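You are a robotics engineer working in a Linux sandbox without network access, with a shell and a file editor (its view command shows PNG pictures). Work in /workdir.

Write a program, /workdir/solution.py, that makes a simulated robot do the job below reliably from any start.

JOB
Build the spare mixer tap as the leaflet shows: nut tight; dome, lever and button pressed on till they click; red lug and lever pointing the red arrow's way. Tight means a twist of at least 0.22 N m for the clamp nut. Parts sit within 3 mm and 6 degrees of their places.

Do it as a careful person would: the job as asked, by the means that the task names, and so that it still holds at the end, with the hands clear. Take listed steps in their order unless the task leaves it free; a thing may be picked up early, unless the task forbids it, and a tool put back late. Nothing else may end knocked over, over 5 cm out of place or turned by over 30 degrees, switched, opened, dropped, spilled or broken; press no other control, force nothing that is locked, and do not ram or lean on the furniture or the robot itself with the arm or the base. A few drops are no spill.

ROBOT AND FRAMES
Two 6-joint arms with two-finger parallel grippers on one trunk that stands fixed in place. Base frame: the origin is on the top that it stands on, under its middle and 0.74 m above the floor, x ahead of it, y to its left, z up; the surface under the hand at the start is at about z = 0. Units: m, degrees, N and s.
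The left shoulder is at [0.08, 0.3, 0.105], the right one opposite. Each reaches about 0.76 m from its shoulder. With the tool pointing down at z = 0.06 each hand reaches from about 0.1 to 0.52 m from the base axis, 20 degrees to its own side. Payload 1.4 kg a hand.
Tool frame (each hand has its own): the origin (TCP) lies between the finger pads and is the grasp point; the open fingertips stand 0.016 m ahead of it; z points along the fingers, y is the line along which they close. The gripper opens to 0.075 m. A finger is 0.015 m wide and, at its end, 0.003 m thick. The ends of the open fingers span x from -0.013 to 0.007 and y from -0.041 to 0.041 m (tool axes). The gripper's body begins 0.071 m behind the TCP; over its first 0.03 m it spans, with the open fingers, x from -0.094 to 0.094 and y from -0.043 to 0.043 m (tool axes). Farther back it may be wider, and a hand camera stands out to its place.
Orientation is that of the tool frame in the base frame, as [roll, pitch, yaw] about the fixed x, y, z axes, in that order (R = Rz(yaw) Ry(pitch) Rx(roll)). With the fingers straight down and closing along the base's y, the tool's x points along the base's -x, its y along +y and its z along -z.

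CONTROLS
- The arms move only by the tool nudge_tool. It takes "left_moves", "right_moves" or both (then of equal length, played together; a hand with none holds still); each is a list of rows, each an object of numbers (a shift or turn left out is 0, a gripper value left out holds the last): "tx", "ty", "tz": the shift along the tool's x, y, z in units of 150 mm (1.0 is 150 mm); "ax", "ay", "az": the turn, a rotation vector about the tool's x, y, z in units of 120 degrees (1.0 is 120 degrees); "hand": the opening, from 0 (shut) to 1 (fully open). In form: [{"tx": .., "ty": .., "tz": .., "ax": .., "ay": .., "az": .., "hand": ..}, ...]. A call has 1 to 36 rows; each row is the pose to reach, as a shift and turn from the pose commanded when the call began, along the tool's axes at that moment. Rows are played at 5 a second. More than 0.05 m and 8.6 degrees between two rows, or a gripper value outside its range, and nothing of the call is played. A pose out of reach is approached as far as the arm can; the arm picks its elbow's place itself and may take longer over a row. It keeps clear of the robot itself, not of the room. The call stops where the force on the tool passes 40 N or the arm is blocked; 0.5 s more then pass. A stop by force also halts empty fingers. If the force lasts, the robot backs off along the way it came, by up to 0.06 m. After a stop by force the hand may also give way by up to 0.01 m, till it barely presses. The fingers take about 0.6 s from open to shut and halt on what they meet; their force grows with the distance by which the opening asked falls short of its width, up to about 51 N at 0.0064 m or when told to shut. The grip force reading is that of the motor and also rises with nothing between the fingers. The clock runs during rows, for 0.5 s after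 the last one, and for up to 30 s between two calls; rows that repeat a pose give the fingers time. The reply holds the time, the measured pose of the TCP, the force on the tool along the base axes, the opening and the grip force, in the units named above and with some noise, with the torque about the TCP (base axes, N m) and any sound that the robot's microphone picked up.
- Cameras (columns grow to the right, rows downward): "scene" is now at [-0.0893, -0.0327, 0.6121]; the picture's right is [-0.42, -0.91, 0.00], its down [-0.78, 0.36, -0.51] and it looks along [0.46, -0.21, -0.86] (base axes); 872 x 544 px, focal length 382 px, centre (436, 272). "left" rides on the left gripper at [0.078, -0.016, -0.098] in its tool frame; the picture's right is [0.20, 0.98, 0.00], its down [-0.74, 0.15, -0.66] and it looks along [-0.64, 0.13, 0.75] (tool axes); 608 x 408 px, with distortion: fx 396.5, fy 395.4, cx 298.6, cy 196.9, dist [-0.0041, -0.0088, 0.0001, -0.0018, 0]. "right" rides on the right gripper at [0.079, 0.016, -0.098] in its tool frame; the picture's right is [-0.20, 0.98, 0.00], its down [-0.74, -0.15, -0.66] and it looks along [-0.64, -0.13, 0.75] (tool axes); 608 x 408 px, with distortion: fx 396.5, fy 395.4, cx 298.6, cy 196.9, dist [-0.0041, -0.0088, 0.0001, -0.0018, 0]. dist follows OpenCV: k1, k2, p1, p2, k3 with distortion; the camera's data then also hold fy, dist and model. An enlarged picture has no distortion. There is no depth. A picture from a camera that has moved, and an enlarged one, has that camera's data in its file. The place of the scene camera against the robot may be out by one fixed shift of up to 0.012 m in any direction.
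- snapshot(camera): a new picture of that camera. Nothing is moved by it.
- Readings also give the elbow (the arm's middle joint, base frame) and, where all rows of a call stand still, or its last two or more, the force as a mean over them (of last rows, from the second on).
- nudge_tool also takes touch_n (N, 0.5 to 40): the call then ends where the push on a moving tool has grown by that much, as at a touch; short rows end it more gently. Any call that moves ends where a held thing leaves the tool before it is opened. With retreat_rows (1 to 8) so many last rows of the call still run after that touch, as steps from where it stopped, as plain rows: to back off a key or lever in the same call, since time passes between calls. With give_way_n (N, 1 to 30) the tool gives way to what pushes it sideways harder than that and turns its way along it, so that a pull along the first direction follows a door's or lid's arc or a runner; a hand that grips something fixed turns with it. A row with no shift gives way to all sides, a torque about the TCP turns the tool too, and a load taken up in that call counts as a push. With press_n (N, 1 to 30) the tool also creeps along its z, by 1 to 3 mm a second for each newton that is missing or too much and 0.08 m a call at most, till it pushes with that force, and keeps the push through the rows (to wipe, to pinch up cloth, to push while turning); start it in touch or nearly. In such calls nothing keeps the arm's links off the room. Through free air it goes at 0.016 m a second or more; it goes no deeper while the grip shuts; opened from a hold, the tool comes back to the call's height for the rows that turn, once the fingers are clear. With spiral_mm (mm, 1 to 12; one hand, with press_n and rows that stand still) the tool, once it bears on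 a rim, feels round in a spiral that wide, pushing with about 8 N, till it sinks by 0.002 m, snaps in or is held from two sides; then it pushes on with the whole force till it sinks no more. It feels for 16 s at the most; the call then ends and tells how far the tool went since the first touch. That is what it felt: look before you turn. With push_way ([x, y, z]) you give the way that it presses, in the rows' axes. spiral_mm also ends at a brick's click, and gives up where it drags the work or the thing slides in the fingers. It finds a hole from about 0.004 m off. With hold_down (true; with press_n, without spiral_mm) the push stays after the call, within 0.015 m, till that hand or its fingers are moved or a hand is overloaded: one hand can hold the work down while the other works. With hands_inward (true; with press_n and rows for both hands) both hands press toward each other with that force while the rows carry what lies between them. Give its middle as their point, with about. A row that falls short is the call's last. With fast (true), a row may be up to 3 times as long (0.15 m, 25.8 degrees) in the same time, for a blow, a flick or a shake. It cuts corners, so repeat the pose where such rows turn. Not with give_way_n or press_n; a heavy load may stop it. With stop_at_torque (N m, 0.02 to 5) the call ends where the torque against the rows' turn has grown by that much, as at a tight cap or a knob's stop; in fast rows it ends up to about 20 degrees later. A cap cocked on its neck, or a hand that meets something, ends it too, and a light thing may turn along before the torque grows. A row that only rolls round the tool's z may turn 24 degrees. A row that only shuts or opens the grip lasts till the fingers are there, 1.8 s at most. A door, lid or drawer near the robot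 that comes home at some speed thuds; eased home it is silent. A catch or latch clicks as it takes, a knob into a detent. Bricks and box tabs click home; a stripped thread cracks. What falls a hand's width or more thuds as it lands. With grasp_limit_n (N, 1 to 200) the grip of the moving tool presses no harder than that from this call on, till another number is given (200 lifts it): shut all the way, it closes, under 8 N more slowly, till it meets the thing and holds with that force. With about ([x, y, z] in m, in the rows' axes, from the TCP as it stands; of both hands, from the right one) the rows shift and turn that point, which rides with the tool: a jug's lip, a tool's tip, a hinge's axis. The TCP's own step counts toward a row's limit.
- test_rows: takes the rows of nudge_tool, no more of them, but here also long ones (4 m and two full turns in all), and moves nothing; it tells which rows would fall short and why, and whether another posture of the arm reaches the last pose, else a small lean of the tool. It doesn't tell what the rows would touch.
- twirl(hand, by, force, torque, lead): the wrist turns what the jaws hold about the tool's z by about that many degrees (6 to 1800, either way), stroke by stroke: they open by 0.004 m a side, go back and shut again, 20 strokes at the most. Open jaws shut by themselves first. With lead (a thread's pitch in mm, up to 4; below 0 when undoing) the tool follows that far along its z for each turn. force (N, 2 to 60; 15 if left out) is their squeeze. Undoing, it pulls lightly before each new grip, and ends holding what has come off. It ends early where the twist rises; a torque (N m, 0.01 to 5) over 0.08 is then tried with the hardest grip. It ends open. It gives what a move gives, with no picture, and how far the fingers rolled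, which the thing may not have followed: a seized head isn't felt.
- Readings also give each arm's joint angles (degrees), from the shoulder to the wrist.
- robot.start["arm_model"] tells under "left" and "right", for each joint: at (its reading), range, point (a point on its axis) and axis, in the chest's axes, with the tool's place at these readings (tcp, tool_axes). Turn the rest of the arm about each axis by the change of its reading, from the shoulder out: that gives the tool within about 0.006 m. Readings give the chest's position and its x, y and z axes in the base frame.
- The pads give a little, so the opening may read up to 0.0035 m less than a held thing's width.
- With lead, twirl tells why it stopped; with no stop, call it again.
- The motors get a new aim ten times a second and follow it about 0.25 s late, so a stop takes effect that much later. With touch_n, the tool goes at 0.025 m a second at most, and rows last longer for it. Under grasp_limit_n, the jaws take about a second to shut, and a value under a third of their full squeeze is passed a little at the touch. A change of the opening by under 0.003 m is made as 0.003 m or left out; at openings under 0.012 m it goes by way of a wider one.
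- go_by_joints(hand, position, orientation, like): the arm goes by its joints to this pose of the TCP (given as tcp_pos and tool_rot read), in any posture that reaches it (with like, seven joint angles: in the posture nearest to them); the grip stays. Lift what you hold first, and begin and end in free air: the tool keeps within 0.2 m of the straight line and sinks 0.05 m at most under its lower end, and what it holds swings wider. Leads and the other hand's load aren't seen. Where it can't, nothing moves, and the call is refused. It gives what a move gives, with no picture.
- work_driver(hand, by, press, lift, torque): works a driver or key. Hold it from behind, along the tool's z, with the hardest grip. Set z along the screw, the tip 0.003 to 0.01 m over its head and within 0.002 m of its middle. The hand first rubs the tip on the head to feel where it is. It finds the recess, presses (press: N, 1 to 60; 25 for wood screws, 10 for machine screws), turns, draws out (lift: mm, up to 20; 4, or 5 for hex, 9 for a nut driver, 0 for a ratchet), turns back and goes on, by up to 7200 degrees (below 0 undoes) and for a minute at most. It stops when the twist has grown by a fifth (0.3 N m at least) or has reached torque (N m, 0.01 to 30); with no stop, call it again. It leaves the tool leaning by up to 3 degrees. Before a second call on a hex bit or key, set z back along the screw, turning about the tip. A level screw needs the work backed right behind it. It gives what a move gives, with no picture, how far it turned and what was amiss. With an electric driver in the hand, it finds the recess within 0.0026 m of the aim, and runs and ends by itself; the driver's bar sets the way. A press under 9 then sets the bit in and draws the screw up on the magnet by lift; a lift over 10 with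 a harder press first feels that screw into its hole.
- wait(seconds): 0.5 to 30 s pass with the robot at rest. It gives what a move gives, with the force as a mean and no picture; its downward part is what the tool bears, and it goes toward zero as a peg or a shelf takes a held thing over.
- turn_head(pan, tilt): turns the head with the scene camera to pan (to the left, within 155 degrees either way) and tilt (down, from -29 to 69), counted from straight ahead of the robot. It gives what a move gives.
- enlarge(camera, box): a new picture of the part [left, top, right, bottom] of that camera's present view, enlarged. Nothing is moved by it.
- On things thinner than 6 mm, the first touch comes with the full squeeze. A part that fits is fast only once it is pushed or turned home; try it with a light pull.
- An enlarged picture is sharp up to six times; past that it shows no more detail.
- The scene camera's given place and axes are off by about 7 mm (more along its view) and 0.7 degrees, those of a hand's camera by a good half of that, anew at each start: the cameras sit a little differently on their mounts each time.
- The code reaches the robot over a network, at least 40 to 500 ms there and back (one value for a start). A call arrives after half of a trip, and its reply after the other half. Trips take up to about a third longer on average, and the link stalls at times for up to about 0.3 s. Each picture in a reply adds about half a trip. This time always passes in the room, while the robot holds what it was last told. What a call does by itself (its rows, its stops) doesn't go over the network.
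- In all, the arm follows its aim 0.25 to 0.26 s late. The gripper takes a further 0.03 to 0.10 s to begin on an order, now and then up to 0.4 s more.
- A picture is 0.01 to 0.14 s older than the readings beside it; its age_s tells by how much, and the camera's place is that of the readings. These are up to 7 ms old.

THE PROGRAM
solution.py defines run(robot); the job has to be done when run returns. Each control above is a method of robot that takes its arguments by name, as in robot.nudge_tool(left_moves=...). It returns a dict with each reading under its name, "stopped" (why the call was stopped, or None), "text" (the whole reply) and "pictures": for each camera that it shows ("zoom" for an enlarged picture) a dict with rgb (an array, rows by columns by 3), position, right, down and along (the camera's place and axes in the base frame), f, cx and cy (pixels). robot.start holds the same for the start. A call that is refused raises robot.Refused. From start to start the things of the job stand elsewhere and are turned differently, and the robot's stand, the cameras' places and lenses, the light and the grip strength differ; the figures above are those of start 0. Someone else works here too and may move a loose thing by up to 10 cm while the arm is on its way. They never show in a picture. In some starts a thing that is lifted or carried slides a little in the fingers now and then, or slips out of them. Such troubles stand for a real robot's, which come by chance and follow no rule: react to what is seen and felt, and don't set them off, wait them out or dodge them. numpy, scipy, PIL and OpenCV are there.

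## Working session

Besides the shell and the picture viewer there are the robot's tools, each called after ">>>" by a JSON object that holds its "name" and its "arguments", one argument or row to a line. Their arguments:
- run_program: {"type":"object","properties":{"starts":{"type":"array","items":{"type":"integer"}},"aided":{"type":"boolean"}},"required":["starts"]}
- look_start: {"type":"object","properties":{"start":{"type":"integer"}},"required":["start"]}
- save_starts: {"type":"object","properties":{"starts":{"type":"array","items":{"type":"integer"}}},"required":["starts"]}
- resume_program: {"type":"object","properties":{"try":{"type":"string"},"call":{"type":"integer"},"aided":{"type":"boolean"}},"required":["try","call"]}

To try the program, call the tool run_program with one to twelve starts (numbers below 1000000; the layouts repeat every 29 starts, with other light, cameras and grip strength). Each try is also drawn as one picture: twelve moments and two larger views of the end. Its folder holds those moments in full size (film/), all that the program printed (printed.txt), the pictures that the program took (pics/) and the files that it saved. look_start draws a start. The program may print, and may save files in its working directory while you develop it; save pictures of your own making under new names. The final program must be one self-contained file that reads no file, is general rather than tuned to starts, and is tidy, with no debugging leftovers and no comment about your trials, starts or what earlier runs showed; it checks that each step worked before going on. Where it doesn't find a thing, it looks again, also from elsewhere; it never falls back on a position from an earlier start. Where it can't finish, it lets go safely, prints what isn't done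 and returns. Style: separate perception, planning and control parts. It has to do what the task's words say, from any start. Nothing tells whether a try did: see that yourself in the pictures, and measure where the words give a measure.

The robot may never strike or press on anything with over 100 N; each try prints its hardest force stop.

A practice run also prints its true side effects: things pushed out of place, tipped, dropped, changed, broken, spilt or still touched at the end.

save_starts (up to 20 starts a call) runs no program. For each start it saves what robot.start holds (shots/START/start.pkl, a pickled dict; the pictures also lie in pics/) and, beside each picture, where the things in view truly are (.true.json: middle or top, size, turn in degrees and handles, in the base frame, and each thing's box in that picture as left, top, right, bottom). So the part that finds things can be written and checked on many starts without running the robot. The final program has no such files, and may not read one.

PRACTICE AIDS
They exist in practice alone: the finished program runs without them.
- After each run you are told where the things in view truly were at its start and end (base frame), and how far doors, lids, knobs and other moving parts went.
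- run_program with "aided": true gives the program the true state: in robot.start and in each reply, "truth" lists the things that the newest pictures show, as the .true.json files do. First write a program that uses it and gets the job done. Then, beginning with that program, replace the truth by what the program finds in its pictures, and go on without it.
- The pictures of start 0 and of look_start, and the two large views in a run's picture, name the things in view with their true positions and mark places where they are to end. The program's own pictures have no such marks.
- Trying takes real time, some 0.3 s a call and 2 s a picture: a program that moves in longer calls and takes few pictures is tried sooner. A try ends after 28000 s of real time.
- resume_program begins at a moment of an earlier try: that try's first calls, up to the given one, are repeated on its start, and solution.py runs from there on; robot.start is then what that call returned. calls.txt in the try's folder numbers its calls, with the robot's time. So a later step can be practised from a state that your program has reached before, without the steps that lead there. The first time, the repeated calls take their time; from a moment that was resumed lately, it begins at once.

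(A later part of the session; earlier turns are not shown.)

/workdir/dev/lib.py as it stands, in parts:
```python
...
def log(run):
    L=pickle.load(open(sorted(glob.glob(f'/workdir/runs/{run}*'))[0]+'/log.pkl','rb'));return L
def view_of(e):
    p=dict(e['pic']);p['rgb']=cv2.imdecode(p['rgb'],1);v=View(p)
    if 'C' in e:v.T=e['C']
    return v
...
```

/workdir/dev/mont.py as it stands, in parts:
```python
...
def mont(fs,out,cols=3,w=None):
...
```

```bash
cd /workdir; cat src/h_skills.py
```

```text
# ======================================================================================
# CONTROL: the skills from which the job is put together
# ======================================================================================

PITCH = 1.5 * MM
TIGHT = 0.34


class Worker:
    """The head and the two hands in their room."""

    def __init__(self, robot):
        self.rig, self.room = Rig(robot), Room()
        self.head = Head(self.rig)
        self.hands = {side: Hand(self.rig, side) for side in ARM_BASES}
        self.room.arms = {side: hand.arm for side, hand in self.hands.items()}

    def space(self, hand, without=()):
        other = self.hands[other_side(hand.side)]
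        if other.load is not None:
            other.load.T = other.part()
        return self.room.space(hand.side, [*without, hand.load], other.q())

    def travel(self, hand, goal, opening=None, margin=0.022):
        """Takes a hand and what it holds to these joints by a free way."""
        if np.isnan(goal).any():
            raise Trouble("a pose is out of reach")
        load = hand.load and (hand.load.shape, hand.held)
        corners = self.space(hand).path(hand.goal, goal, max(opening or 0, hand.opening()), load, margin)
        if corners is None:
            raise Trouble("there is no free way")
        hand.through(corners, pace=0.8 if load else 1.0, opening=opening)

    def park(self, but=None):
        for hand in self.hands.values():
            if hand is not but and np.abs(hand.goal - PARKED[hand.side]).max() > 3 * DEG:
                self.travel(hand, PARKED[hand.side])

    def unfold(self):
        """Draws both hands up and back from where they begin, before anything is known of the room."""
        for hand in self.hands.values():
            hand.through([hand.goal, FOLDED, PARKED[hand.side]])

    def blockers(self, hand, view, without=()):
        """The fingers and the things that may hide something in this view."""
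        back = inv(view.T)
        near = [thing for thing in self.room.things if thing not in without and thing is not hand.load
                and norm(thing.middle() - view.T[:3, 3]) < 0.25 + thing.shape.radius]
        return [(fingers_at(hand.opening()), inv(hand.arm.mount))] + [(t.shape.mesh, back @ t.T) for t in near]

    def calibrate(self, hand):
        """Finds the camera's mount from the fingers, and the arm's true geometry from views of the board."""
        arm, board, views = hand.arm, self.room.board, []
        self.travel(hand, FOLDED)
        for opening in (FULL_OPENING, 0.02):
            hand.fingers(opening)
            views.append((hand.picture(), hand.opening()))
        arm.seen_mount = find_mount(arm.seen_mount, views)
        arm.adopt(arm.x)
        for attempt in range(10):
            if len(arm.sightings) >= 5:
                return
            goal = next_board_view(self.space(hand), board, hand.goal, attempt)
            self.travel(hand, goal, FULL_OPENING, margin=0.022 if len(arm.sightings) > 1 else 0.05)
            view = hand.picture()
            seen, fit = sight_board(view, board, self.blockers(hand, view, [board]), len(arm.sightings) < 2)
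            if fit.support > 0.4 and fit.count > 80:
                arm.learn(hand.q(), seen @ POST_MARK, board.T @ POST_MARK, SIGHTING_WEIGHTS)
        if len(arm.sightings) < 3:
            raise Trouble(f"the {hand.side} camera did not find the board")

    # ---------------------------------------------------------------- taking and setting down

    def look_at(self, hand, thing, reach=0.012):
        """A thing's pose as it shows from close by."""
        view, shape = hand.picture(surroundings(thing.T, thing.shape, reach)), thing.shape
        tilt = 0.05 if shape is SPOUT or tilt_of(thing.T) > 2 * DEG else 0.006
        yaw = {CARTRIDGE: 0.4, LEVER: 0.12, SPOUT: 0.05, GASKET: 0.04, PLATE: 0.04}.get(shape, 1e-4)
        T, fit = best_front(view, PATTERN_OF[shape], [thing.T], [reach / 2, reach / 2, 0.002, tilt, tilt, yaw],
                            self.blockers(hand, view, [thing]), reach)
        if fit.support < 0.4:
            thing.lost = not thing.fitted
            raise Missing(f"the {shape.name} is not where it was")
        return T

    def close_on(self, hand, at, width, squeeze):
        """Moves the open fingers in from behind to the tool pose at, and shuts them on something that wide."""
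        hand.line(at @ shift(z=-0.7 * BACK_OFF), raised(at, 0.003), pace=0.6, hold=1)
        hand.settle(0.9 * MM, 3 * MM, tries=2)
        on_mat = apply(at, HAND_BALLS[:, :3])[:, 2].min() < 0.003
        hand.line(at, hold=1, push=hand.pressing(-1.5 * on_mat * UP, apply(at, FINGERTIP)))
        if not on_mat:
            hand.settle(1.2 * MM, 1.2 * MM, tries=2)
        before = hand.tool()
        if not -0.0045 < hand.fingers(0.0, squeeze) - width < 0.003:
            self.back_off(hand, width)
            raise Trouble("the fingers did not close on the part")
        return before

    def back_off(self, hand, width):
        """Takes the strain off the arm, opens the fingers and draws them back."""
        hand.line(hand.tool())
        hand.fingers(opened(width))
        hand.line(hand.tool() @ shift(z=-BACK_OFF), pace=0.6)

    def take(self, hand, thing, step, grasp):
        """Picks a thing up with one of the step's grasps, unless it turns out to lie otherwise; tells if it did."""
        grip, width, expected = step.grasps.T[grasp], step.grasps.width[grasp], thing.T
        self.travel(hand, hand.arm.joints(thing.T @ grip @ shift(z=-BACK_OFF)), opened(width))
        thing.T = self.look_at(hand, thing)
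        at, lift = thing.T @ grip, self.room.lift(thing)
        if norm(offset(expected, thing.T)[3:]) > 15 * DEG or hand.arm.margin(hand.arm.joints(at)) < 0:
            return False
        hand.held = inv(self.close_on(hand, at, width, step.squeeze)) @ thing.T
        hand.held[1, 3] = inv(grip)[1, 3]
        hand.load, hand.width = thing, hand.opening()
        hand.line(raised(at, lift), pace=0.4, hold=1)
        return True

    def let_go(self, hand):
        thing, hand.load = hand.load, None
        thing.T = hand.part()
        self.back_off(hand, hand.opening())

    def set_down(self, hand, spot):
        """Puts the held thing on the mat at this pose."""
        shape = hand.load.shape
        self.travel(hand, hand.arm.joints(raised(spot, 0.025) @ inv(hand.held)))
        view = hand.picture(surroundings(hand.part(), shape, 0.012))
        held, fit = locate_held(Sight(view, inv(hand.arm.mount), hand.opening()), shape, hand.held, 0.006)
        if fit.support > 0.45 and hand.arm.margin(hand.arm.joints(spot @ inv(held))) > 0:
            hand.held = held
        self.lower(hand, hand.landing(spot, 0.0))
        self.bear_down(hand, hand.landing(spot, 0.0), 3.0)
        self.let_go(hand)

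    def withdraw(self, hand):
        """Gets a hand out of close quarters after a mishap, with what it still holds."""
        hand.line(hand.tool(), pace=0.5)
        if hand.load is not None:
            hand.load.T = hand.part()
            rise = self.room.lift(hand.load) if self.room.on_tap(hand.load.T) else 0.05 - hand.load.T[2, 3]
            goals = [raised(hand.tool(), rise * share) for share in (1, 0.7, 0.4) if rise > 0]
        elif self.space(hand).gaps(hand.q(), opened(hand.opening())).min() < 0.012:
            hand.fingers(opened(hand.opening()))
            goals = [hand.tool() @ shift(z=-BACK_OFF * share) for share in (1, 0.7, 0.4)]
        else:
            goals = []
        for goal in goals:
            if hand.arm.margin(hand.arm.joints(goal)) > -1 * DEG:
                return hand.line(goal, pace=0.3)

    # ---------------------------------------------------------------- fitting

    def post_witness(self, hand, height):
        """Brings the other hand to where its camera sees this one's work at that height on the tap."""
        witness, eye = self.hands[other_side(hand.side)], self.head if hand.load.shape is SPOUT else hand
        q = witness_view(self.space(witness), witness.goal, self.room.space(hand.side, [hand.load]), hand.q(),
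                         apply(self.room.board.T, (0, 0, height)), eye.camera()[:3, 3])
        if q is not None:
            self.travel(witness, q, FULL_OPENING, margin=0.03)
        return [] if q is None else [witness]

    def look_at_fit(self, hand, height, reach, witnesses=()):
        """Measures the held part against the tap; returns the board's pose as it shows from here, or None."""
        tool, shape = hand.tool(), hand.load.shape

        def around(size):
            return np.vstack([apply(tool @ hand.held, (0, 0, min(shape.top, 0.04) / 2)) + size * CORNERS,
                              apply(self.room.board.T, (0, 0, height - 0.02)) + size * CORNERS])

        own = around(0.05 if shape in (GASKET, PLATE) else 0.03 + reach)
        views = [self.head.picture(np.vstack([own, apply(tool @ hand.held, shape.skin)])) if shape is SPOUT
                 else hand.picture(own)] + [witness.picture(around(0.045)) for witness in witnesses]
        board, held = locate_fit(views, self.room.board.T, self.room.tap_mesh(), height, shape, tool, hand.held,
                                 hand.opening(), reach)
        if held is not None:
            hand.held = held
        return board if held is not None else None

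    def hover(self, hand, step, witnessed):
        """Brings the held part exactly over its place; returns the part's pose at home."""
        board, yaw, found, witnesses = self.room.board.T, None, 0, []
        for look in range(7):
            costs = fitting_costs(self.room.space(hand.side, [hand.load]), step, self.room.board.T,
                                  inv(hand.held)[None], np.array([hand.opening()]), 1 * DEG)[0]
            if not np.isfinite(costs.min()):
                raise Awkward(f"the {step.shape.name} cannot be fitted as it is held")
            if yaw is None or costs[yaw] > costs.min() + 4:
                yaw, found, witnesses = costs.argmin(), 0, []
                above = shift(z=step.entry + HOVER) @ turn_z(step.yaws[yaw])
                q = hand.arm.joints(np.array([raised(board, more) @ above @ inv(hand.held) for more in (0.012, 0.006, 0)]))
                self.park(but=hand)
                self.travel(hand, q[np.argmax(hand.arm.margin(q) >= min(2 * DEG, hand.arm.margin(q).max()))])
            if witnessed and found == 1:
                witnesses = self.post_witness(hand, step.entry)
            seen = self.look_at_fit(hand, step.entry, (0.003 if found else 0.005) * (1 + look // 3), witnesses)
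            if seen is None:
                seen = self.look_at_fit(hand, step.entry, 0.012, witnesses)
            if seen is None:
                raise Missing(f"the {step.shape.name} and the tap do not show together")
            board, found = seen, found + 1
            miss = offset(hand.part(), board @ above)
            if found > 1 and norm(miss[:2]) < (0.6 + 0.2 * found) * MM and norm(miss[3:]) < (0.6 + 0.2 * found) * DEG:
                return board @ shift(z=step.home) @ turn_z(step.yaws[yaw])
            if hand.arm.margin(hand.arm.joints(board @ above @ inv(hand.held))) > 0:
                hand.line(board @ above @ inv(hand.held), pace=0.5, hold=1)
                hand.settle(0.6 * MM, 3 * MM, point=hand.held[:3, 3], tries=2)
        raise Trouble(f"the {step.shape.name} could not be lined up")

    @staticmethod
    def lower(hand, T):
        """Lowers the held part toward the pose T; tells by how much it stays above it."""
        hand.line(T @ inv(hand.held), pace=0.25, hold=1)
        return hand.part()[2, 3] - T[2, 3]

    @staticmethod
    def bear_down(hand, T, force):
        """Pushes the held part straight down from where it sticks above the pose T; tells by how much it stays
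        above T."""
        at = raised(T, max(0.0, hand.part()[2, 3] - T[2, 3]))
        hand.line(at @ inv(hand.held), pace=0.25, hold=1, push=hand.pressing(-force * UP, at[:3, 3]))
        return hand.part()[2, 3] - T[2, 3]

    @staticmethod
    def feel_round(hand, T, turns_, rock, swing):
        """Moves the part, as it is pushed down, in a spiral round the pose T, rocking it and swinging it about
        its axis, till it sinks; tells if it did."""
        at = raised(T, hand.part()[2, 3] - T[2, 3])
        for turn in range(turns_):
            poses = [moved(at, np.r_[0.2 * MM * a * np.array([math.cos(a), math.sin(a), 0]), min(1, a / 9) * np.array(
                [rock * math.cos(1.4 * a), rock * math.sin(1.4 * a), swing * math.sin(0.75 * a)])])
                     for a in np.linspace(turn, turn + 1, 25) * 2 * math.pi]
            hand.follow(hand.arm.joints(np.array(poses) @ inv(hand.held)), hand.push, rows=8 + 3 * turn)
            if hand.part()[2, 3] < at[2, 3] - 0.002:
                return True
        return False

    def slide_on(self, hand, step, home):
        """Leads the held part over each narrow place down to its home, and gives that as it was felt; where the
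        part jams it is lifted off again."""
        def felt():
            return pose(np.r_[hand.part()[:2, 3], home[2, 3]], home[:3, :3])

        sleeve, last = step.shape is SPOUT, hand.landing(home, home[2, 3])[2, 3] - home[2, 3]
        swing = step.keyed * (2.5 if step.shape.radius > 0.1 else 6) * DEG
        self.lower(hand, raised(home, step.entry + 0.003 - step.home))
        hand.settle(0.5 * MM, 3 * MM, point=hand.held[:3, 3], tries=2)
        for height in (*step.stages, step.home):
            rise, allowed = max(height - step.home, last), 0.004 if step.crown or height > step.home else 0.0028
            lag, forces = self.lower(hand, raised(home, rise)), [2.5, 5.5]
            guided = hand.part()[2, 3] - home[2, 3] < step.entry - step.home - 0.006
            if sleeve and guided:
                home = felt()
            while lag > allowed and forces:
                before, lag = lag, self.bear_down(hand, raised(home, rise), forces[0])
                if lag > max(allowed, before - 0.0015):
                    if self.feel_round(hand, home, 3 if guided or sleeve else 5, 1.5 * DEG * sleeve, swing):
                        home = felt()
                    else:
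                        forces.pop(0)
                    lag = hand.part()[2, 3] - home[2, 3] - rise
            if lag > allowed:
                self.lower(hand, raised(home, step.entry + HOVER - step.home))
                raise Trouble(f"the {step.shape.name} did not slide on")
        self.bear_down(hand, raised(home, last), 2.5)
        return home

    def press(self, hand, point, clicks):
        """Presses down at a point, harder and harder, till it clicks or the fingers slide; tells if it clicked."""
        at = hand.tool()
        for force in PRESS_FORCES:
            push = hand.pressing(-force * UP, point)
            if self.rig.clicks > clicks or hand.tool()[2, 3] < at[2, 3] - 0.011 \
                    or joint_margin(hand.command(hand.goal, push)) < -1.5 * DEG:
                break
            hand.follow(hand.goal[None], push, pace=0.35, hold=1)
        hand.line(hand.tool(), pace=0.5)
        return self.rig.clicks > clicks

    def press_on_top(self, thing, step):
        """Presses a part that sits on the tap with the fingertips; tells if it clicked."""
        self.park()
        (cost, at), hand = min(((plan_press(self.space(hand, [thing]), thing.T, step), hand)
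                                for hand in self.hands.values()), key=lambda plan: plan[0][0])
        if not np.isfinite(cost):
            raise Trouble(f"the {step.shape.name} cannot be reached from above")
        self.travel(hand, hand.arm.joints(raised(at, 0.025)), 0.03)
        at = self.look_at(hand, thing, 0.004) @ inv(thing.T) @ at
        hand.line(raised(at, 0.005), pace=0.4, hold=1, opening=step.crown[1] * MM)
        hand.settle(0.6 * MM, 2 * MM)
        hand.line(at, pace=0.15, hold=1, push=hand.pressing(-3 * UP, apply(at, FINGERTIP)))
        clicked = self.press(hand, apply(at, FINGERTIP), self.rig.clicks)
        hand.line(raised(at, 0.025), pace=0.5)
        return clicked

    # ---------------------------------------------------------------- turning

    def tighten(self, nut, step):
        """Runs the nut down stroke by stroke and draws it tight."""
        (grasp, span), hand = max(((plan_stroke(self.space(hand, [nut]), nut.T, step.grasps), hand)
                                   for hand in self.hands.values()), key=lambda plan: plan[0][1])
        if span < 30 * DEG:
            raise Trouble("the nut cannot be turned")
        grip, width = step.grasps.T[grasp], step.grasps.width[grasp]
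        self.park(but=hand)
        self.travel(hand, hand.arm.joints(nut.T @ grip @ shift(z=-BACK_OFF)), opened(width))
        T = self.look_at(hand, nut, 0.004)
        T = pose(T[:3, 3], nut.T[:3, :3])
        self.close_on(hand, T @ grip, width, step.squeeze)
        angles = np.linspace(0, span - 6 * DEG, 30)
        for _ in range(math.ceil(1700 * DEG / angles[-1])):
            sink = np.minimum(angles * PITCH / (2 * math.pi), max(0.0, T[2, 3] - step.home + 0.005))
            arc = hand.arm.joints(np.array([raised(T, -dz) @ turn_z(-a) @ grip for a, dz in zip(angles, sink)]))
            try:
                hand.follow(arc, hand.pressing(-3 * UP, T[:3, 3]), stop_at_torque=0.2)
            except Stopped:
                if self.draw_tight(hand, T[:3, 3]):
                    self.back_off(hand, width)
                    return
            T = raised(T, -sink[np.abs(arc - hand.q()).sum(1).argmin()])
            hand.fingers(width + 0.012)
            back = hand.arm.joints(np.array([T @ turn_z(-a) @ grip for a in angles]))
            hand.follow(back[np.abs(back - hand.q()).sum(1).argmin()::-1], hold=1)
            hand.fingers(0.0, step.squeeze)
        self.back_off(hand, width)
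        raise Trouble("the nut did not get tight")

    @staticmethod
    def draw_tight(hand, axis):
        """With the hardest grip turns slowly on about an upright axis; tells whether the twist got high enough."""
        hand.fingers(0.0, 60)
        start, best = hand.tool(), 0.0
        for angle in np.arange(3, 40, 2) * DEG:
            ahead = pose(axis) @ turn_z(-angle) @ pose(-axis) @ start
            if hand.arm.margin(hand.arm.joints(ahead)) < 0 or best > TIGHT or (angle > 12 * DEG and best < 0.12):
                break
            hand.line(ahead, pace=0.2, hold=2)
            best = max(best, min(hand.reading("moment")[2], -(hand.miss()[5] + 0.7 * DEG) * JOINT_STIFFNESS[5]))
        return best > TIGHT

    def swivel(self, spout, step, yaw):
        """Leads the spout round by its pipe toward a yaw, as far as one grasp can take it; tells if it arrived."""
        grasps = step.grasps
        plans = [(*plan_swivel(self.space(hand, [spout]), arc, grasps.T, grasps.width, grasps.cost / 3), hand, arc)
                 for arc in list(swivel_arcs(self.room, spout, yaw))[:1] for hand in self.hands.values()]
        merit, grasp, count, hand, arc = max(plans, key=lambda plan: plan[0], default=(-np.inf,) + (None,) * 4)
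        if not np.isfinite(merit):
            raise Trouble("the spout cannot be swivelled")
        grip, width = grasps.T[grasp], grasps.width[grasp]
        self.park(but=hand)
        self.travel(hand, hand.arm.joints(arc[0] @ grip @ shift(z=-BACK_OFF)), opened(width))
        self.close_on(hand, arc[0] @ grip, width, 15)
        hand.line(*(arc[1:count] @ grip), pace=0.5, hold=1)
        hand.settle(1.0 * MM, 5 * MM, tries=2)
        spout.T = arc[count - 1]
        self.back_off(hand, width)
        return count == len(arc)
```

```bash
cd /workdir; cat src/j_job.py; cat dev/hooks.py
```

```text
# ======================================================================================
# THE JOB: the leaflet's steps in their order, each checked and tried again where it failed
# ======================================================================================

ATTEMPTS = 12


class Job:
    def __init__(self, robot):
        self.worker = Worker(robot)
        self.room, self.hands, self.surveyor = self.worker.room, self.worker.hands, Surveyor(self.worker)
        self.steps, self.done = leaflet_steps(), 0
        self.spout_step = next(step for step in self.steps if step.shape is SPOUT)

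    def persist(self, action, *arguments):
        """Tries an action till it works, clearing up after each mishap."""
        for _ in range(3):
            try:
                return action(*arguments)
            except Trouble as trouble:
                self.recover(trouble)
        return action(*arguments)

    def holder(self):
        return next((hand for hand in self.hands.values() if hand.load is not None), None)

    def free_hands(self, keep=False):
        """Parks the hands, and sets down what they hold unless it is to be kept."""
        for _ in range(4):
            try:
                for hand in self.hands.values():
                    if np.abs(hand.goal - PARKED[hand.side]).max() > 3 * DEG:
                        self.worker.withdraw(hand)
                if self.holder() and not keep:
                    self.worker.park(but=self.holder())
                    self.put_down(self.holder())
                return self.worker.park()
            except Trouble as trouble:
                print(f"While clearing up, {trouble}.")

    def recover(self, trouble, step=None, keep=False):
        """Frees the hands after a mishap and looks round again, at need also with the hands' cameras."""
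        print(f"Trying again, as {trouble}.")
        self.free_hands(keep)
        try:
            self.surveyor.survey(step)
            if step and not self.room.all(step.shape):
                self.surveyor.search_by_hand()
        except Trouble as more:
            print(f"While looking round, {more}.")
            self.free_hands(keep)

    def put_down(self, hand):
        step = next(step for step in self.steps if step.shape is hand.load.shape)
        self.worker.set_down(hand, plan_put_down(self.room, self.worker.space(hand), hand.load, step,
                                                 inv(hand.held), hand.opening()))

    def prepare(self):
        self.worker.unfold()
        self.persist(self.surveyor.survey)
        for hand in self.hands.values():
            self.persist(self.worker.calibrate, hand)
            self.persist(self.worker.park)
        self.persist(self.surveyor.search_by_hand)

    def fetch(self, step, fines):
        """Gets a part of this step into a hand, and by way of the mat if need be, so that it can go home."""
        for _ in range(5):
            under_spout = apply(self.room.board.T, (0.13, 0, 0))
            plans = [(plan_carry(self.room, thing, step, fines), thing) for thing in self.room.all(step.shape)]
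            if not plans:
                raise Missing(f"the {step.shape.name} was not found")
            carry, thing = min(plans, key=lambda plan: plan[0].cost - 99 * self.room.on_tap(plan[1].T)
                               - 5 * (norm(plan[1].T[:3, 3] - under_spout) < 0.13))
            if not np.isfinite(carry.cost):
                raise Trouble(f"the {step.shape.name} cannot be taken where it lies")
            hand, grips = self.hands[carry.side], step.grasps.T
            alike = np.einsum("nij,ij->n", grips[:, :3, :3], grips[carry.grasp, :3, :3]) > 2.85
            self.worker.park(but=hand)
            try:
                if not self.worker.take(hand, thing, step, carry.grasp):
                    continue
            except Trouble as trouble:
                fines[carry.side] += alike * (1.0 if isinstance(trouble, Missing) else 4.0)
                raise
            if carry.spot is None:
                return hand
            self.worker.set_down(hand, carry.spot)
            self.worker.park()
            self.surveyor.survey(step)
        raise Trouble(f"no grasp brings the {step.shape.name} home")

    def seated(self, thing, step):
        """Whether the part shows on the tap at its height, level and turned the right way."""
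        self.worker.park()
        if not self.surveyor.inspect(thing, step):
            return False
        T = inv(self.room.board.T) @ thing.T
        turned = np.abs(wrap(step.yaws - yaw_of(T))).min() if step.keyed else 0.0
        return T[2, 3] < step.home + (0.0045 if step.crown else 0.0025) and tilt_of(T) < 5 * DEG and turned < 5 * DEG

    def mount(self, step):
        """Brings one part home on the tap; returns it."""
        fines = {side: np.zeros(len(step.grasps.T)) for side in self.hands}
        for attempt in range(ATTEMPTS):
            try:
                for thing in self.surveyor.lying():
                    if attempt and thing.shape is step.shape and self.room.on_tap(thing.T) and self.seated(thing, step):
                        return thing
                if not self.holder():
                    self.make_way()
                hand = self.holder() or self.fetch(step, fines)
                thing, clicks = hand.load, self.worker.rig.clicks
                home = self.worker.slide_on(hand, step, self.worker.hover(hand, step, step.snug or attempt > 1))
                if step.crown:
                    self.worker.press(hand, home[:3, 3], clicks)
                self.worker.let_go(hand)
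                if self.seated(thing, step):
                    return thing
                raise Trouble(f"the {step.shape.name} does not sit right")
            except Trouble as trouble:
                self.recover(trouble, step, keep=attempt % 2 == 0 and not isinstance(trouble, Awkward))
        raise Trouble(f"the {step.shape.name} could not be fitted")

    def make_way(self):
        """Swivels the spout aside where it hinders the next step."""
        later = self.steps[self.done:]
        for spout in self.room.all(SPOUT, fitted=True):
            now = yaw_of(inv(self.room.board.T) @ spout.T)
            if later[0] is self.steps[self.steps.index(self.spout_step) + 1] or hindrance(self.room, spout, now, later[:1]) > 5:
                self.point_spout(best_spout_yaw(self.room, spout, later))

    def point_spout(self, yaw):
        """Swivels the spout till it shows pointing along that yaw from the arrow."""
        spout, aim, arrived = self.room.all(SPOUT, fitted=True)[0], yaw, False
        for attempt in range(7):
            self.worker.park()
            if not self.surveyor.inspect(spout, self.spout_step):
                raise Missing("the spout does not show on the tap")
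            miss = wrap(yaw_of(inv(self.room.board.T) @ spout.T) - yaw)
            if abs(miss) < (12 if yaw or self.done < len(self.steps) else 1.2 + 0.5 * attempt) * DEG:
                return
            aim -= arrived * np.clip(miss, -4 * DEG, 4 * DEG)
            arrived = self.worker.swivel(spout, self.spout_step, aim)
        raise Trouble("the spout does not point the right way")

    def screw_down(self, nut, step, height):
        """Tightens the nut that was put on at that height."""
        self.worker.tighten(nut, step)
        self.worker.park()
        if self.surveyor.inspect(nut, step) and nut.T[2, 3] > max(height, step.home) - 0.002:
            raise Trouble("the nut has not gone down")

    def click_home(self, thing, step):
        if not self.worker.press_on_top(thing, step):
            raise Trouble(f"the {step.shape.name} did not click")

    def build(self):
        for step in self.steps[self.done:]:
            clicks = self.worker.rig.clicks
            thing = self.mount(step)
            thing.fitted = True
            if step.shape is NUT:
                self.persist(self.screw_down, thing, step, thing.T[2, 3])
            if step.crown and self.worker.rig.clicks == clicks:
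                self.persist(self.click_home, thing, step)
            self.done += 1
        self.persist(self.point_spout, 0.0)

    def give_up(self, trouble):
        """Lets go safely and tells what is left to do."""
        self.free_hands()
        left = [step.shape.name for step in self.steps[self.done:]] or ["the spout's direction"]
        print(f"Stopped, as {trouble}. Not done: {', '.join(left)}.")


def run(robot):
    job = Job(robot)
    try:
        job.prepare()
        job.build()
        print("The tap is built.")
    except Trouble as trouble:
        job.give_up(trouble)


# ---------------- development hooks ----------------
import pickle, base64, zlib, traceback, time
np.set_printoptions(precision=2, suppress=True, linewidth=200)
LOG = []; CALLS = [0]; NOTES = []
OUT = open('out.txt', 'w'); _print = print
def print(*a, **k):
    _print(*a, file=OUT); OUT.flush()
    t = ' '.join(map(str, a))
    if t.startswith(('Trying again', 'While', 'Stopped', 'The tap is')): NOTES.append('%d %s' % (CALLS[0], t.replace('Trying again, as the ', '').replace('Trying again, as ', '')))
SHAPES = {s.name: s for s in (BOARD, GASKET, PLATE, SPOUT, RING, CARTRIDGE, NUT, DOME, LEVER, BUTTON, STAND, LEAFLET, REST)}
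U6 = np.r_[[1e3] * 3, [1 / DEG] * 3]
_call = Rig.call
def _logged(self, name, **a):
    r = _call(self, name, **a); CALLS[0] += 1
    e = {k: v for k, v in r.items() if k != 'pictures'}
    LOG.append(dict(n=CALLS[0], name=name, args=a, r=e))
    for c, p in r.get('pictures', {}).items():
        q = dict(p); q['rgb'] = cv2.imencode('.png', p['rgb'])[1]; LOG[-1]['pic'] = q
    x = [l for l in r['text'].split('\n') if l and not l.startswith(('left_', 'right_', 'chest', 'head', 'time', 'right joints', 'left joints', 'truth'))]
    if r['stopped'] or (x and name not in ('snapshot', 'enlarge')): print('  [%d %.1f] %s %s' % (CALLS[0], r['time_s'], r['stopped'], ' | '.join(x)[:300]))
    if self.readings['time_s'] > LIMIT: raise RuntimeError('dev time limit')
    return r
LIMIT = 1200
Rig.call = _logged
_pic = Hand.picture
def _picture(self, around=None):
    v = _pic(self, around); v.n = CALLS[0]
    LOG[-1].update(C=v.T, side=self.side, mount=self.arm.mount, q=self.q(), opening=self.opening(), world=world_of(WORKER[0]))
    return v
Hand.picture = _picture
WORKER = [None]
def world_of(w):
    return dict(things=[(t.shape.name, t.T, t.fitted) for t in w.room.things],
                loads={s: (w.room.things.index(h.load), h.held) for s, h in w.hands.items() if h.load in w.room.things})
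def draw_fit(tag, *fits):
    view = fits[0].scene(fits[0].x)[0][0]; im = view.rgb.copy()
    for f in fits:
        for t, hits in zip(getattr(f, 'traces', []), getattr(f, 'hits', [])):
            for p, h in zip(t.uv, hits):
                cv2.circle(im, (int(p[0] * 8), int(p[1] * 8)), 9, (0, 255, 255) if h else (255, 0, 255), -1, cv2.LINE_AA, 3)
    cv2.putText(im, '%d %s %s' % (CALLS[0], tag, ' '.join('%.2f' % f.support for f in fits)), (4, 18), 0, .6, (255, 255, 0), 2)
    cv2.imwrite('fit_%03d_%s.jpg' % (CALLS[0], tag), im[:, :, ::-1])
def wrap_fn(name, after):
    f = globals()[name]
    def g(*a, **k):
        r = f(*a, **k); after(r, *a, **k); return r
    globals()[name] = g
def wrap_method(cls, name, after=None, before=None):
    f = getattr(cls, name)
    def g(*a, **k):
        if before: before(*a, **k)
        r = f(*a, **k)
        if after: after(r, *a, **k)
        return r
    setattr(cls, name, g)
def now(): return '[%d %.0fs]' % (CALLS[0], WORKER[0].rig.readings['time_s'])
wrap_fn('sight_board', lambda r, *a: (print(now(), 'board', '%.2f' % r[1].support, r[1].count, r[1].x * U6), draw_fit('board', r[1])))
wrap_fn('best_front', lambda r, v, p, *a: (print(now(), 'front', p.shape.name, '%.2f' % r[1].support, r[1].count, r[0][:3, 3] * 1e3, '%.0f %.0f' % (yaw_of(r[0]) / DEG, tilt_of(r[0]) / DEG), r[1].x * U6), draw_fit('front', r[1])))
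wrap_fn('find_mount', lambda r, told, views: print(now(), 'mount', offset(told, r) * U6))
def save_state(w, tag):
    sv = JOB[0].surveyor
    st = dict(calls=CALLS[0], world=world_of(w), lost=[t.lost for t in w.room.things], room={k: v for k, v in w.room.__dict__.items() if k not in ('things', 'board', 'arms')},
              walls=w.room.walls, mat=w.room.mat, head={k: v for k, v in w.head.__dict__.items() if k != 'rig'}, done=JOB[0].done,
              surveyor=dict(mat_points=sv.mat_points, unseen=sv.unseen),
              lenses={k: dict(v.__dict__, rgb=None, _slopes=None) for k, v in w.rig.lenses.items()},
              hands={s: ({k: v for k, v in h.__dict__.items() if k not in ('rig', 'arm', 'load')}, h.arm.__dict__) for s, h in w.hands.items()})
    pickle.dump(st, open('state_%03d_%s.pkl' % (CALLS[0], tag.replace(' ', '_')), 'wb'))
def load_state(w, blob):
    st = pickle.loads(zlib.decompress(base64.b64decode(blob))); CALLS[0] = st['calls']
    w.room.things = [Thing(SHAPES[n], T, f) for n, T, f in st['world']['things']]
    for t, l in zip(w.room.things, st['lost']): t.lost = l
    w.room.__dict__.update(st['room']); w.room.board = w.room.all(BOARD, True)[0]
    JOB[0].surveyor.__dict__.update(st['surveyor']); JOB[0].done = st['done']
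    for k, d in st['lenses'].items():
        w.rig.lenses[k] = object.__new__(View); w.rig.lenses[k].__dict__.update(d)
    w.head.__dict__.update(st['head'])
    for s, (h, a) in st['hands'].items():
        w.hands[s].__dict__.update(h); w.hands[s].arm.__dict__.update(a)
    for s, (i, h) in st['world']['loads'].items(): w.hands[s].load, w.hands[s].held = w.room.things[i], h
TRUE_SHAPES = {'mixer tap body': BOARD, 'deck gasket': GASKET, 'deck plate': PLATE, 'swivel spout': SPOUT, 'bearing ring': RING, 'tap cartridge': CARTRIDGE, 'clamp nut': NUT, 'dome cover': DOME, 'steel lever': LEVER, 'lever button': BUTTON, 'spout stand': STAND, 'leaflet': LEAFLET, 'plate rest': REST}
def truths(r):
    t = r.get('truth', []); return t['things'] if isinstance(t, dict) else t
def thing_of(t):
    sh = TRUE_SHAPES[t['name']]; yaw = t['yaw'] * DEG
    R = turn_z(yaw if sh in (STAND, REST) else yaw + 90 * DEG if sh is LEAFLET else yaw - 90 * DEG)
    mid = sh.middle
    if sh is SPOUT:
        mid = np.array([.0855, 0, .063]); R = R @ (turn_y(t['tilt'] * DEG) if t['tilt'] < 60 else turn_x(90 * DEG))
    T = pose(t['centre']) @ R @ pose(-mid)
    if sh is not SPOUT and t['tilt'] < 3: T[2, 3] = t['foot_top_z'][0]
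    return Thing(sh, T)
def show_truth(w, name=None):
    r = w.rig.call('snapshot', camera='scene')
    for t in truths(r):
        if t['name'] in TRUE_SHAPES and (name is None or TRUE_SHAPES[t['name']].name == name): print('   truth', t['name'], t['centre'], t['yaw'], t['tilt'], t['foot_top_z'], {k: v for k, v in t.items() if k not in ('name', 'centre', 'yaw', 'tilt', 'foot_top_z', 'box', 'size')})
def state(h, tag=''):
    print('  ', now(), tag, 'miss', offset(h.arm.tool(h.goal), h.tool()) * U6, 'F', h.reading('force'), 'M', h.reading('moment'), 'op %.1f' % (h.opening() * 1e3), h.reading('gripper_force'))
JOB=[None]
def dev_main(robot, body):
    if STATE:
        dummy = dict(rgb=np.zeros((4, 4, 3), np.uint8), f=1, cx=1, cy=1, right=(1, 0, 0), down=(0, 1, 0), along=(0, 0, 1), position=(0, 0, 0))
        robot.start['pictures'] = {k: dummy for k in ('left', 'right', 'scene')}
    job = JOB[0] = Job(robot); w = WORKER[0] = job.worker
    if STATE:
        load_state(w, STATE)
    try: body(job)
    except Exception: traceback.print_exc(file=OUT); NOTES.append('EXC ' + traceback.format_exc()[-120:])
    pickle.dump(LOG, open('log.pkl', 'wb'))
    OUT.close()
    _print('done', job.done, ' | '.join(NOTES)[:500])

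_watch = Head.picture
def _watched(self, around=None):
    v = _watch(self, around); v.n = CALLS[0]; w = WORKER[0]
    LOG[-1].update(C=v.T, side='scene', world=world_of(w), tools={s: (h.tool(), h.opening()) for s, h in w.hands.items()}, qs={s: h.q() for s, h in w.hands.items()})
    return v
Head.picture = _watched
wrap_fn('locate_held',lambda r,*a:(print(now(),'held %.2f'%r[1].support,r[1].count,r[1].x*U6),draw_fit('held',r[1])))
wrap_fn('locate_fit',lambda r,v,b,*a:print(now(),'tap',len(v),offset(b@shift(z=.13),r[0]@shift(z=.13))*U6,r[1] is not None))
wrap_fn('locate_tap',lambda r,v,*a:print(now(),'  tapfit %.2f'%r[1].support,r[1].count,r[1].x*U6))
def _tri(r,sights,shape,held):
    ray=unit(held[:3,3]-inv(sights[0].tool)[:3,3]);d=r[0][:3,3]-held[:3,3]
    print(now(),'TRI',shape.name,np.round(r[1].supports,2),r[1].count,r[1].x*U6,'depth %.2f of %.0f'%(d@ray*1e3,norm(held[:3,3]-inv(sights[0].tool)[:3,3])*1e3))
    ims=[]
    for k,(view,_,_) in enumerate(r[1].scene(r[1].x)):
        im=view.rgb.copy()
        for p,h in zip(r[1].traces[k].uv,r[1].hits[k]):cv2.circle(im,(int(p[0]*8),int(p[1]*8)),9,(0,255,255) if h else (255,0,255),-1,cv2.LINE_AA,3)
        ims.append(cv2.resize(im,(608,408)))
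    cv2.imwrite('fit_%03d_tri.jpg'%CALLS[0],np.hstack(ims)[:,:,::-1])
wrap_fn('triangulate',_tri)
wrap_fn('witness_view',lambda r,*a:print(now(),'witness',None if r is None else r/DEG))
def _surveyed(r,s,*a):
    print('== survey',now(),'lack',[p.shape.name for p in s.lacking()],len(s.unseen))
wrap_method(Surveyor,'survey',_surveyed)
wrap_method(Surveyor,'search_by_hand',_surveyed)
wrap_method(Surveyor,'forget',lambda r,s,t:print('   forget',t.shape.name,t.T[:3,3]*1e3))
wrap_method(Hand,'settle',lambda r,h,*a,**k:state(h,'settled'))
wrap_method(Hand,'fingers',lambda r,h,*a,**k:state(h,'fingers'))
def wrap_static(name,after):
    f=getattr(Worker,name)
    def g(*a,**k):
        r=f(*a,**k);after(r,*a,**k);return r
    setattr(Worker,name,staticmethod(g))
wrap_static('lower',lambda r,h,T,*a,**k:state(h,'lower to %.1f lag %.1f'%(T[2,3]*1e3,r*1e3)))
wrap_static('bear_down',lambda r,h,T,*a,**k:state(h,'bear %s at %.1f lag %.1f'%(np.array(a),T[2,3]*1e3,r*1e3)))
wrap_static('feel_round',lambda r,h,T,*a,**k:(state(h,'feel %s off %s'%(r,offset(T,h.part())*U6)),NOTES.append('%d feel %s %s'%(CALLS[0],h.load.shape.name[:4],r))))
wrap_method(Hand,'through',lambda r,h,*a,**k:state(h,'travel'))
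wrap_static('draw_tight',lambda r,h,*a,**k:state(h,'draw_tight %s'%r))
_follow=Hand.follow
def _followed(self,path,push=0.0,*a,**k):
    _follow(self,path,push,*a,**k)
    if np.linalg.norm((push+np.zeros(6))[:3])>5 or 'stop_at_torque' in k: state(self,'push %.0f'%np.linalg.norm(push[:3]))
Hand.follow=_followed

wrap_fn('locate_on_tap',lambda r,v,b,tap,sh,*a:(print(now(),'ontap',sh.name,'%.2f'%r[1].support,r[1].count,untwist(r[0])*U6),draw_fit('ontap',r[1])))
wrap_fn('plan_carry',lambda r,room,th,*a:print('==',now(),th.shape.name,th.T[:3,3]*1e3,r.side,'%.1f'%r.cost,r.grasp,None if r.spot is None else r.spot[:3,3]*1e3))
wrap_fn('best_spout_yaw',lambda r,*a:print('== spout yaw',r/DEG))
def _tr(w,name):
    if 'truth' in w.rig.readings:
        for t in truths(w.rig.readings):
            if t['name'] in TRUE_SHAPES and TRUE_SHAPES[t['name']].name==name: print('   truth', t['name'], t['centre'], t['yaw'], t['tilt'], t['foot_top_z'])
wrap_method(Surveyor,'inspect',lambda r,s,th,step,*a:_tr(s.worker,th.shape.name))
wrap_method(Job,'mount',before=lambda j,step:save_state(j.worker,step.shape.name))
wrap_method(Worker,'tighten',before=lambda w,*a:save_state(w,'tighten'))
wrap_method(Worker,'swivel',before=lambda w,sp,st,yaw:print('== swivel',now(),yaw_of(inv(w.room.board.T)@sp.T)/DEG,'to',yaw/DEG))
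wrap_method(Worker,'press_on_top',before=lambda w,*a:print('== press on top',now()))
def whole(job):
    try:
        if not STATE: job.prepare()
        job.build(); print('The tap is built.')
    except Trouble as trouble: job.give_up(trouble)

def _seated(home,w,h,step,home0):
    print('   BIAS',step.shape.name,'felt',offset(home0,h.part())*U6)
wrap_method(Worker,'slide_on',_seated)
```

```bash
cd /workdir; for s in 33 35 37 39 40 41 45 48 51; do echo "== $s"; grep -n -E "front lever|TRI lever|ontap lever|BIAS lever|Trying.*lever" runs/020_start$s/out.txt | cut -c1-170 | head -14; done
```

```text
== 33
14:[18 11s] front lever 0.93 351 [ 178.65 -134.36   -5.93] 86 1 [ 1.65 -3.4  -5.93 -0.46 -0.57 -4.15]
374:[357 676s] front lever 0.67 236 [ 172.66 -136.07    1.29] 86 1 [-3.5  -2.73  1.29  0.57  0.03  0.05]
388:[368 697s] TRI lever [0.64 0.69] 437 [ 1.33 -0.26 -1.45  0.05  0.14 -0.51] depth -1.98 of 141
394:[373 702s] TRI lever [0.63 0.75] 450 [ 1.08 -0.41 -1.11  0.91  0.49 -0.33] depth -1.65 of 140
401:   BIAS lever felt [-0.29 -1.03  0.83 -0.14 -0.05 -0.  ]
409:[388 732s] ontap lever 0.82 304 [ -0.09   0.07 141.22  -0.07  -0.22  -0.2 ]
== 35
14:[18 11s] front lever 0.85 313 [ 276.07 -576.78   -2.63] 120 0 [ 5.6   0.83 -2.63  0.23  0.15 -0.49]
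376:[351 590s] front lever 0.85 323 [ 271.82 -578.97    2.88] 120 1 [-2.77 -4.63  2.88 -0.44  0.25  0.06]
388:[368 613s] front lever 0.86 320 [ 260.14 -575.27    1.16] -151 0 [ 1.52  4.26  1.16  0.03 -0.06 -1.22]
392:[370 619s] front lever 0.93 335 [ 257.04 -580.93    2.65] -152 1 [-3.71 -4.52  2.65 -0.5   0.33 -0.95]
407:[383 641s] TRI lever [0.41 0.55] 264 [ 3.45  1.3  -4.78 -1.55 -0.07  0.91] depth -6.03 of 142
414:[388 646s] TRI lever [0.44 0.48] 253 [ 1.    0.32 -2.56 -0.29 -2.22  1.32] depth -2.40 of 140
421:[392 649s] TRI lever [0.39 0.66] 283 [ 3.29  1.02 -4.67  0.65 -0.13  0.81] depth -5.77 of 142
427:[397 654s] TRI lever [0.46 0.49] 273 [ 1.79  0.37 -3.65 -2.06 -0.59  0.61] depth -4.02 of 142
434:[400 657s] TRI lever [0.43 0.62] 291 [ 3.67  0.19 -4.7   1.97  0.92 -0.53] depth -6.01 of 142
440:[405 662s] TRI lever [0.43 0.59] 283 [ 3.27  1.21 -4.49 -1.7   0.06  0.66] depth -5.70 of 142
443:Trying again, as the lever could not be lined up.
459:[423 691s] TRI lever [0.46 0.46] 259 [ 2.12  0.04 -4.12 -1.47 -1.15  0.56] depth -4.43 of 142
465:[428 695s] TRI lever [0.47 0.56] 292 [ 1.84  0.13 -3.93 -1.82 -1.85  1.  ] depth -4.04 of 142
472:[431 698s] TRI lever [0.43 0.67] 300 [ 3.13  1.07 -4.44  0.87 -0.23  1.2 ] depth -5.48 of 142
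== 37
15:[19 10s] front lever 0.83 313 [ 290.08 -312.39   -3.86] -105 0 [ 1.62  0.51 -3.86 -0.05 -0.22  0.44]
415:[421 668s] front lever 0.81 236 [ 288.93 -310.25   -0.05] -105 0 [ 1.17  0.03 -0.05 -0.06  0.02 -0.77]
430:[435 689s] TRI lever [0.59 0.48] 353 [ 0.72  0.15 -0.87 -0.29  0.33  0.39] depth -1.20 of 131
436:[440 693s] TRI lever [0.49 0.66] 370 [ 1.01  0.27 -1.06 -0.44  0.9   0.31] depth -1.63 of 130
443:[443 695s] TRI lever [0.51 0.6 ] 356 [ 0.65  0.08 -0.81 -0.35  0.7   0.42] depth -1.18 of 130
450:   BIAS lever felt [ 0.35 -0.93  2.18  0.04  0.23  0.25]
459:[459 722s] ontap lever 0.84 311 [ -0.06  -0.05 141.56  -0.08  -0.63   0.52]
== 39
14:[18 10s] front lever 0.87 323 [ 567.37 -152.39   -2.91] 59 0 [ 0.85 -0.77 -2.91 -0.33  0.06 -1.08]
597:[613 855s] front lever 0.88 273 [ 568.93 -152.21    2.38] 60 0 [ 4.82 -0.41  2.38 -0.07 -0.46  0.63]
612:[626 875s] TRI lever [0.62 0.53] 295 [ 0.45  0.09 -0.85  1.69 -0.76  3.78] depth -0.86 of 135
618:[629 877s] TRI lever [0.6  0.49] 275 [ 0.82 -0.23 -1.79  0.5  -1.45 -2.07] depth -1.73 of 135
625:[632 880s] TRI lever [0.58 0.53] 272 [ 1.48 -0.04 -3.02 -0.39 -1.83 -2.88] depth -3.10 of 135
641:Trying again, as the lever did not slide on.
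657:[665 952s] TRI lever [0.52 0.59] 278 [ 2.97  0.73 -3.46 -1.32  0.58  0.17] depth -4.67 of 133
664:[670 956s] TRI lever [0.5  0.59] 283 [-0.02  0.17 -1.6   0.04 -2.47 -2.1 ] depth -0.86 of 133
671:[673 959s] TRI lever [0.66 0.48] 294 [ 0.76 -0.14 -1.6  -0.37 -1.24 -1.7 ] depth -1.49 of 135
678:[677 962s] TRI lever [0.54 0.64] 302 [ 1.58  0.14 -3.2   0.26 -1.32 -2.07] depth -3.27 of 135
685:[682 966s] TRI lever [0.62 0.51] 291 [ 0.3  -0.05 -1.13 -0.38 -1.69 -2.09] depth -0.77 of 135
691:[686 970s] TRI lever [0.69 0.57] 331 [ 0.14 -0.14 -0.61 -0.43 -1.11 -1.62] depth -0.35 of 135
698:   BIAS lever felt [-0.86  0.84  1.69  0.19  0.03  0.15]
706:[702 997s] ontap lever 0.79 300 [  0.19  -0.22 141.79  -0.01  -0.16  -2.31]
== 40
14:[18 11s] front lever 0.84 322 [ 249.44 -333.17   -4.42] -149 0 [ 2.83  0.35 -4.42  0.13  0.23  1.2 ]
520:[484 940s] front lever 0.88 232 [ 249.26 -331.32   -1.37] -149 0 [ 2.07 -0.59 -1.37  0.23 -0.24 -0.32]
531:[502 966s] front lever 0.89 333 [ 261.12 -338.3    -5.55] -120 0 [ 2.64  1.09 -5.55 -0.01  0.15  0.49]
535:[504 974s] front lever 0.94 330 [ 258.49 -339.46   -0.21] -119 0 [ 0.39 -4.35 -0.21 -0.11 -0.12  0.25]
550:[516 998s] TRI lever [0.68 0.3 ] 269 [ 0.25  0.07 -0.35 -0.43  0.02 -0.01] depth -0.44 of 140
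556:[520 1003s] TRI lever [0.57 0.35] 251 [ 0.88  0.34 -1.75  0.2  -1.21  0.97] depth -1.84 of 140
572:Trying again, as the lever did not slide on.
588:[553 1085s] TRI lever [0.7  0.22] 255 [-0.16 -0.01  0.24 -0.43 -0.04 -0.03] depth 0.28 of 141
594:[558 1091s] TRI lever [0.55 0.41] 254 [ 2.61  0.78 -3.22 -0.48  0.66  0.12] depth -4.28 of 141
601:[561 1094s] TRI lever [0.66 0.19] 236 [-0.31 -0.05  0.46 -0.35 -0.01 -0.04] depth 0.55 of 140
607:[565 1099s] TRI lever [0.71 0.21] 256 [-0.18 -0.04  0.3  -0.28  0.07 -0.09] depth 0.34 of 141
623:Trying again, as the lever did not slide on.
633:[598 1176s] front lever 0.76 279 [ 328.1  -129.22   -8.77] 0 1 [ 2.06 -2.22 -8.77 -0.26 -0.51  0.33]
637:[601 1187s] front lever 0.79 285 [ 325.16 -126.65    0.07] 1 0 [ 3.34  0.95  0.07 -0.01 -0.18  0.18]
== 41
14:[18 10s] front lever 0.84 320 [ 227.27 -535.25   -3.8 ] -157 1 [-0.83  2.29 -3.8  -0.45 -0.49  8.23]
405:[408 686s] front lever 0.84 257 [ 225.97 -532.98    1.82] -158 0 [ 0.46 -1.1   1.82 -0.21  0.03 -1.42]
419:[418 704s] TRI lever [0.66 0.29] 325 [ 1.14  0.2  -1.23  0.07  0.79 -0.21] depth -1.78 of 144
426:   BIAS lever felt [ 1.46 -0.36  1.52 -0.22 -0.52 -0.24]
435:[433 729s] ontap lever 0.86 285 [ -0.22   0.48 141.19   0.    -0.81   0.01]
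== 45
14:[18 10s] front lever 0.82 308 [  -6.79 -133.57   -3.49] 133 0 [-0.44 -0.92 -3.49  0.    0.19 -1.67]
381:[394 709s] front lever 0.80 293 [  -8.93 -133.17    0.49] 134 0 [-1.81 -0.2   0.49 -0.07 -0.17  0.51]
393:[413 738s] front lever 0.77 288 [ 121.2  -127.24   -6.19] 60 0 [ 1.68 -2.62 -6.19 -0.01  0.09  0.5 ]
397:[415 746s] front lever 0.72 272 [ 117.25 -130.49    2.56] 60 0 [-1.73 -4.21  2.56 -0.39  0.28 -0.24]
411:[429 767s] TRI lever [0.53 0.45] 282 [ 2.99 -0.14 -4.14 -1.07  0.46 -0.47] depth -5.13 of 141
417:[434 772s] TRI lever [0.56 0.47] 295 [-0.55  0.05 -0.07  0.53 -1.    0.61] depth 0.40 of 135
424:   BIAS lever felt [-0.57  1.13  2.48  0.12 -0.15 -0.27]
433:[450 800s] ontap lever 0.76 290 [ -0.15  -0.14 141.91  -0.11  -0.2   -1.32]
== 48
14:[18 11s] front lever 0.83 314 [142.31 -73.28  -7.02] 87 0 [ 1.31  0.68 -7.02 -0.15  0.2  -3.26]
416:[412 664s] front lever 0.86 317 [138.43 -73.87  -0.28] 87 0 [-1.24 -0.96 -0.28 -0.26  0.12  0.38]
428:[430 687s] front lever 0.78 293 [ 158.07 -161.33   -4.33] 120 0 [ 1.59 -0.72 -4.33 -0.24  0.02  0.38]
432:[432 693s] front lever 0.77 291 [ 156.9  -163.4    -0.64] 120 0 [ 0.48 -2.97 -0.64  0.02  0.2  -0.86]
446:[442 710s] TRI lever [0.61 0.39] 326 [ 0.79  0.12 -0.88 -0.75  0.15 -0.66] depth -1.18 of 129
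455:   BIAS lever felt [0.29 2.48 1.46 0.02 0.09 0.07]
464:[461 743s] ontap lever 0.79 295 [ -0.11  -0.04 140.99  -0.2   -0.9    0.91]
== 51
14:[18 10s] front lever 0.86 323 [ 228.74 -461.54   -1.51] 76 1 [-1.8  -1.43 -1.51  0.47  0.64  0.61]
396:[383 630s] front lever 0.81 251 [ 226.92 -465.12    1.59] 76 0 [-1.05 -4.67  1.59 -0.41 -0.06  0.08]
410:[396 651s] TRI lever [0.64 0.39] 339 [ 1.65  0.64 -1.88 -0.96  0.83  0.1 ] depth -2.65 of 134
416:[401 656s] TRI lever [0.71 0.41] 373 [ 0.55  0.18 -0.55 -0.04  0.43 -0.27] depth -0.83 of 133
422:[406 660s] TRI lever [0.68 0.42] 365 [ 0.68  0.24 -0.8  -0.34  0.39 -0.07] depth -1.11 of 133
429:   BIAS lever felt [-1.28  0.43  1.37 -0.05  0.43 -0.12]
438:[421 685s] ontap lever 0.84 315 [ -0.26   0.05 141.18   0.15  -0.41  -0.17]
```

```bash
cd /workdir/dev; cat > lv1.py <<'E'
from lib import *
ims=[]
for run,ns in (('020_start33',(368,357)),('020_start35',(383,)),('020_start37',(435,)),('020_start40',(516,)),('020_start41',(418,)),('020_start45',(429,)),('020_start51',(396,)),('020_start39',(626,))):
    L=log(run);idx={e['n']:e for e in L}
    for n in ns:
        v=view_of(idx[n]);ims.append(v.rgb)
mont(ims,'/tmp/m.png',3,600)
E
python lv1.py; cat mont.py
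```

```text
import sys,glob
from PIL import Image, ImageDraw
def mont(fs,out,cols=3,w=None):
    ims=[Image.open(f).convert('RGB') if isinstance(f,str) else Image.fromarray(f) for f in fs]
    w=w or ims[0].width; h=int(ims[0].height*w/ims[0].width)
    M=Image.new('RGB',(w*cols,h*((len(ims)+cols-1)//cols)))
    for i,im in enumerate(ims):
        s=min(w/im.width,h/im.height)
        im=im.resize((int(im.width*s),int(im.height*s)),Image.LANCZOS)
        if isinstance(fs[i],str): ImageDraw.Draw(im).text((3,3),'/'.join(fs[i].split('/')[-3:]),fill=(255,255,0))
        M.paste(im,((i%cols)*w,(i//cols)*h))
    M.save(out)
if __name__=='__main__':
    mont(sys.argv[4:],sys.argv[1],int(sys.argv[2]),int(sys.argv[3]))
```

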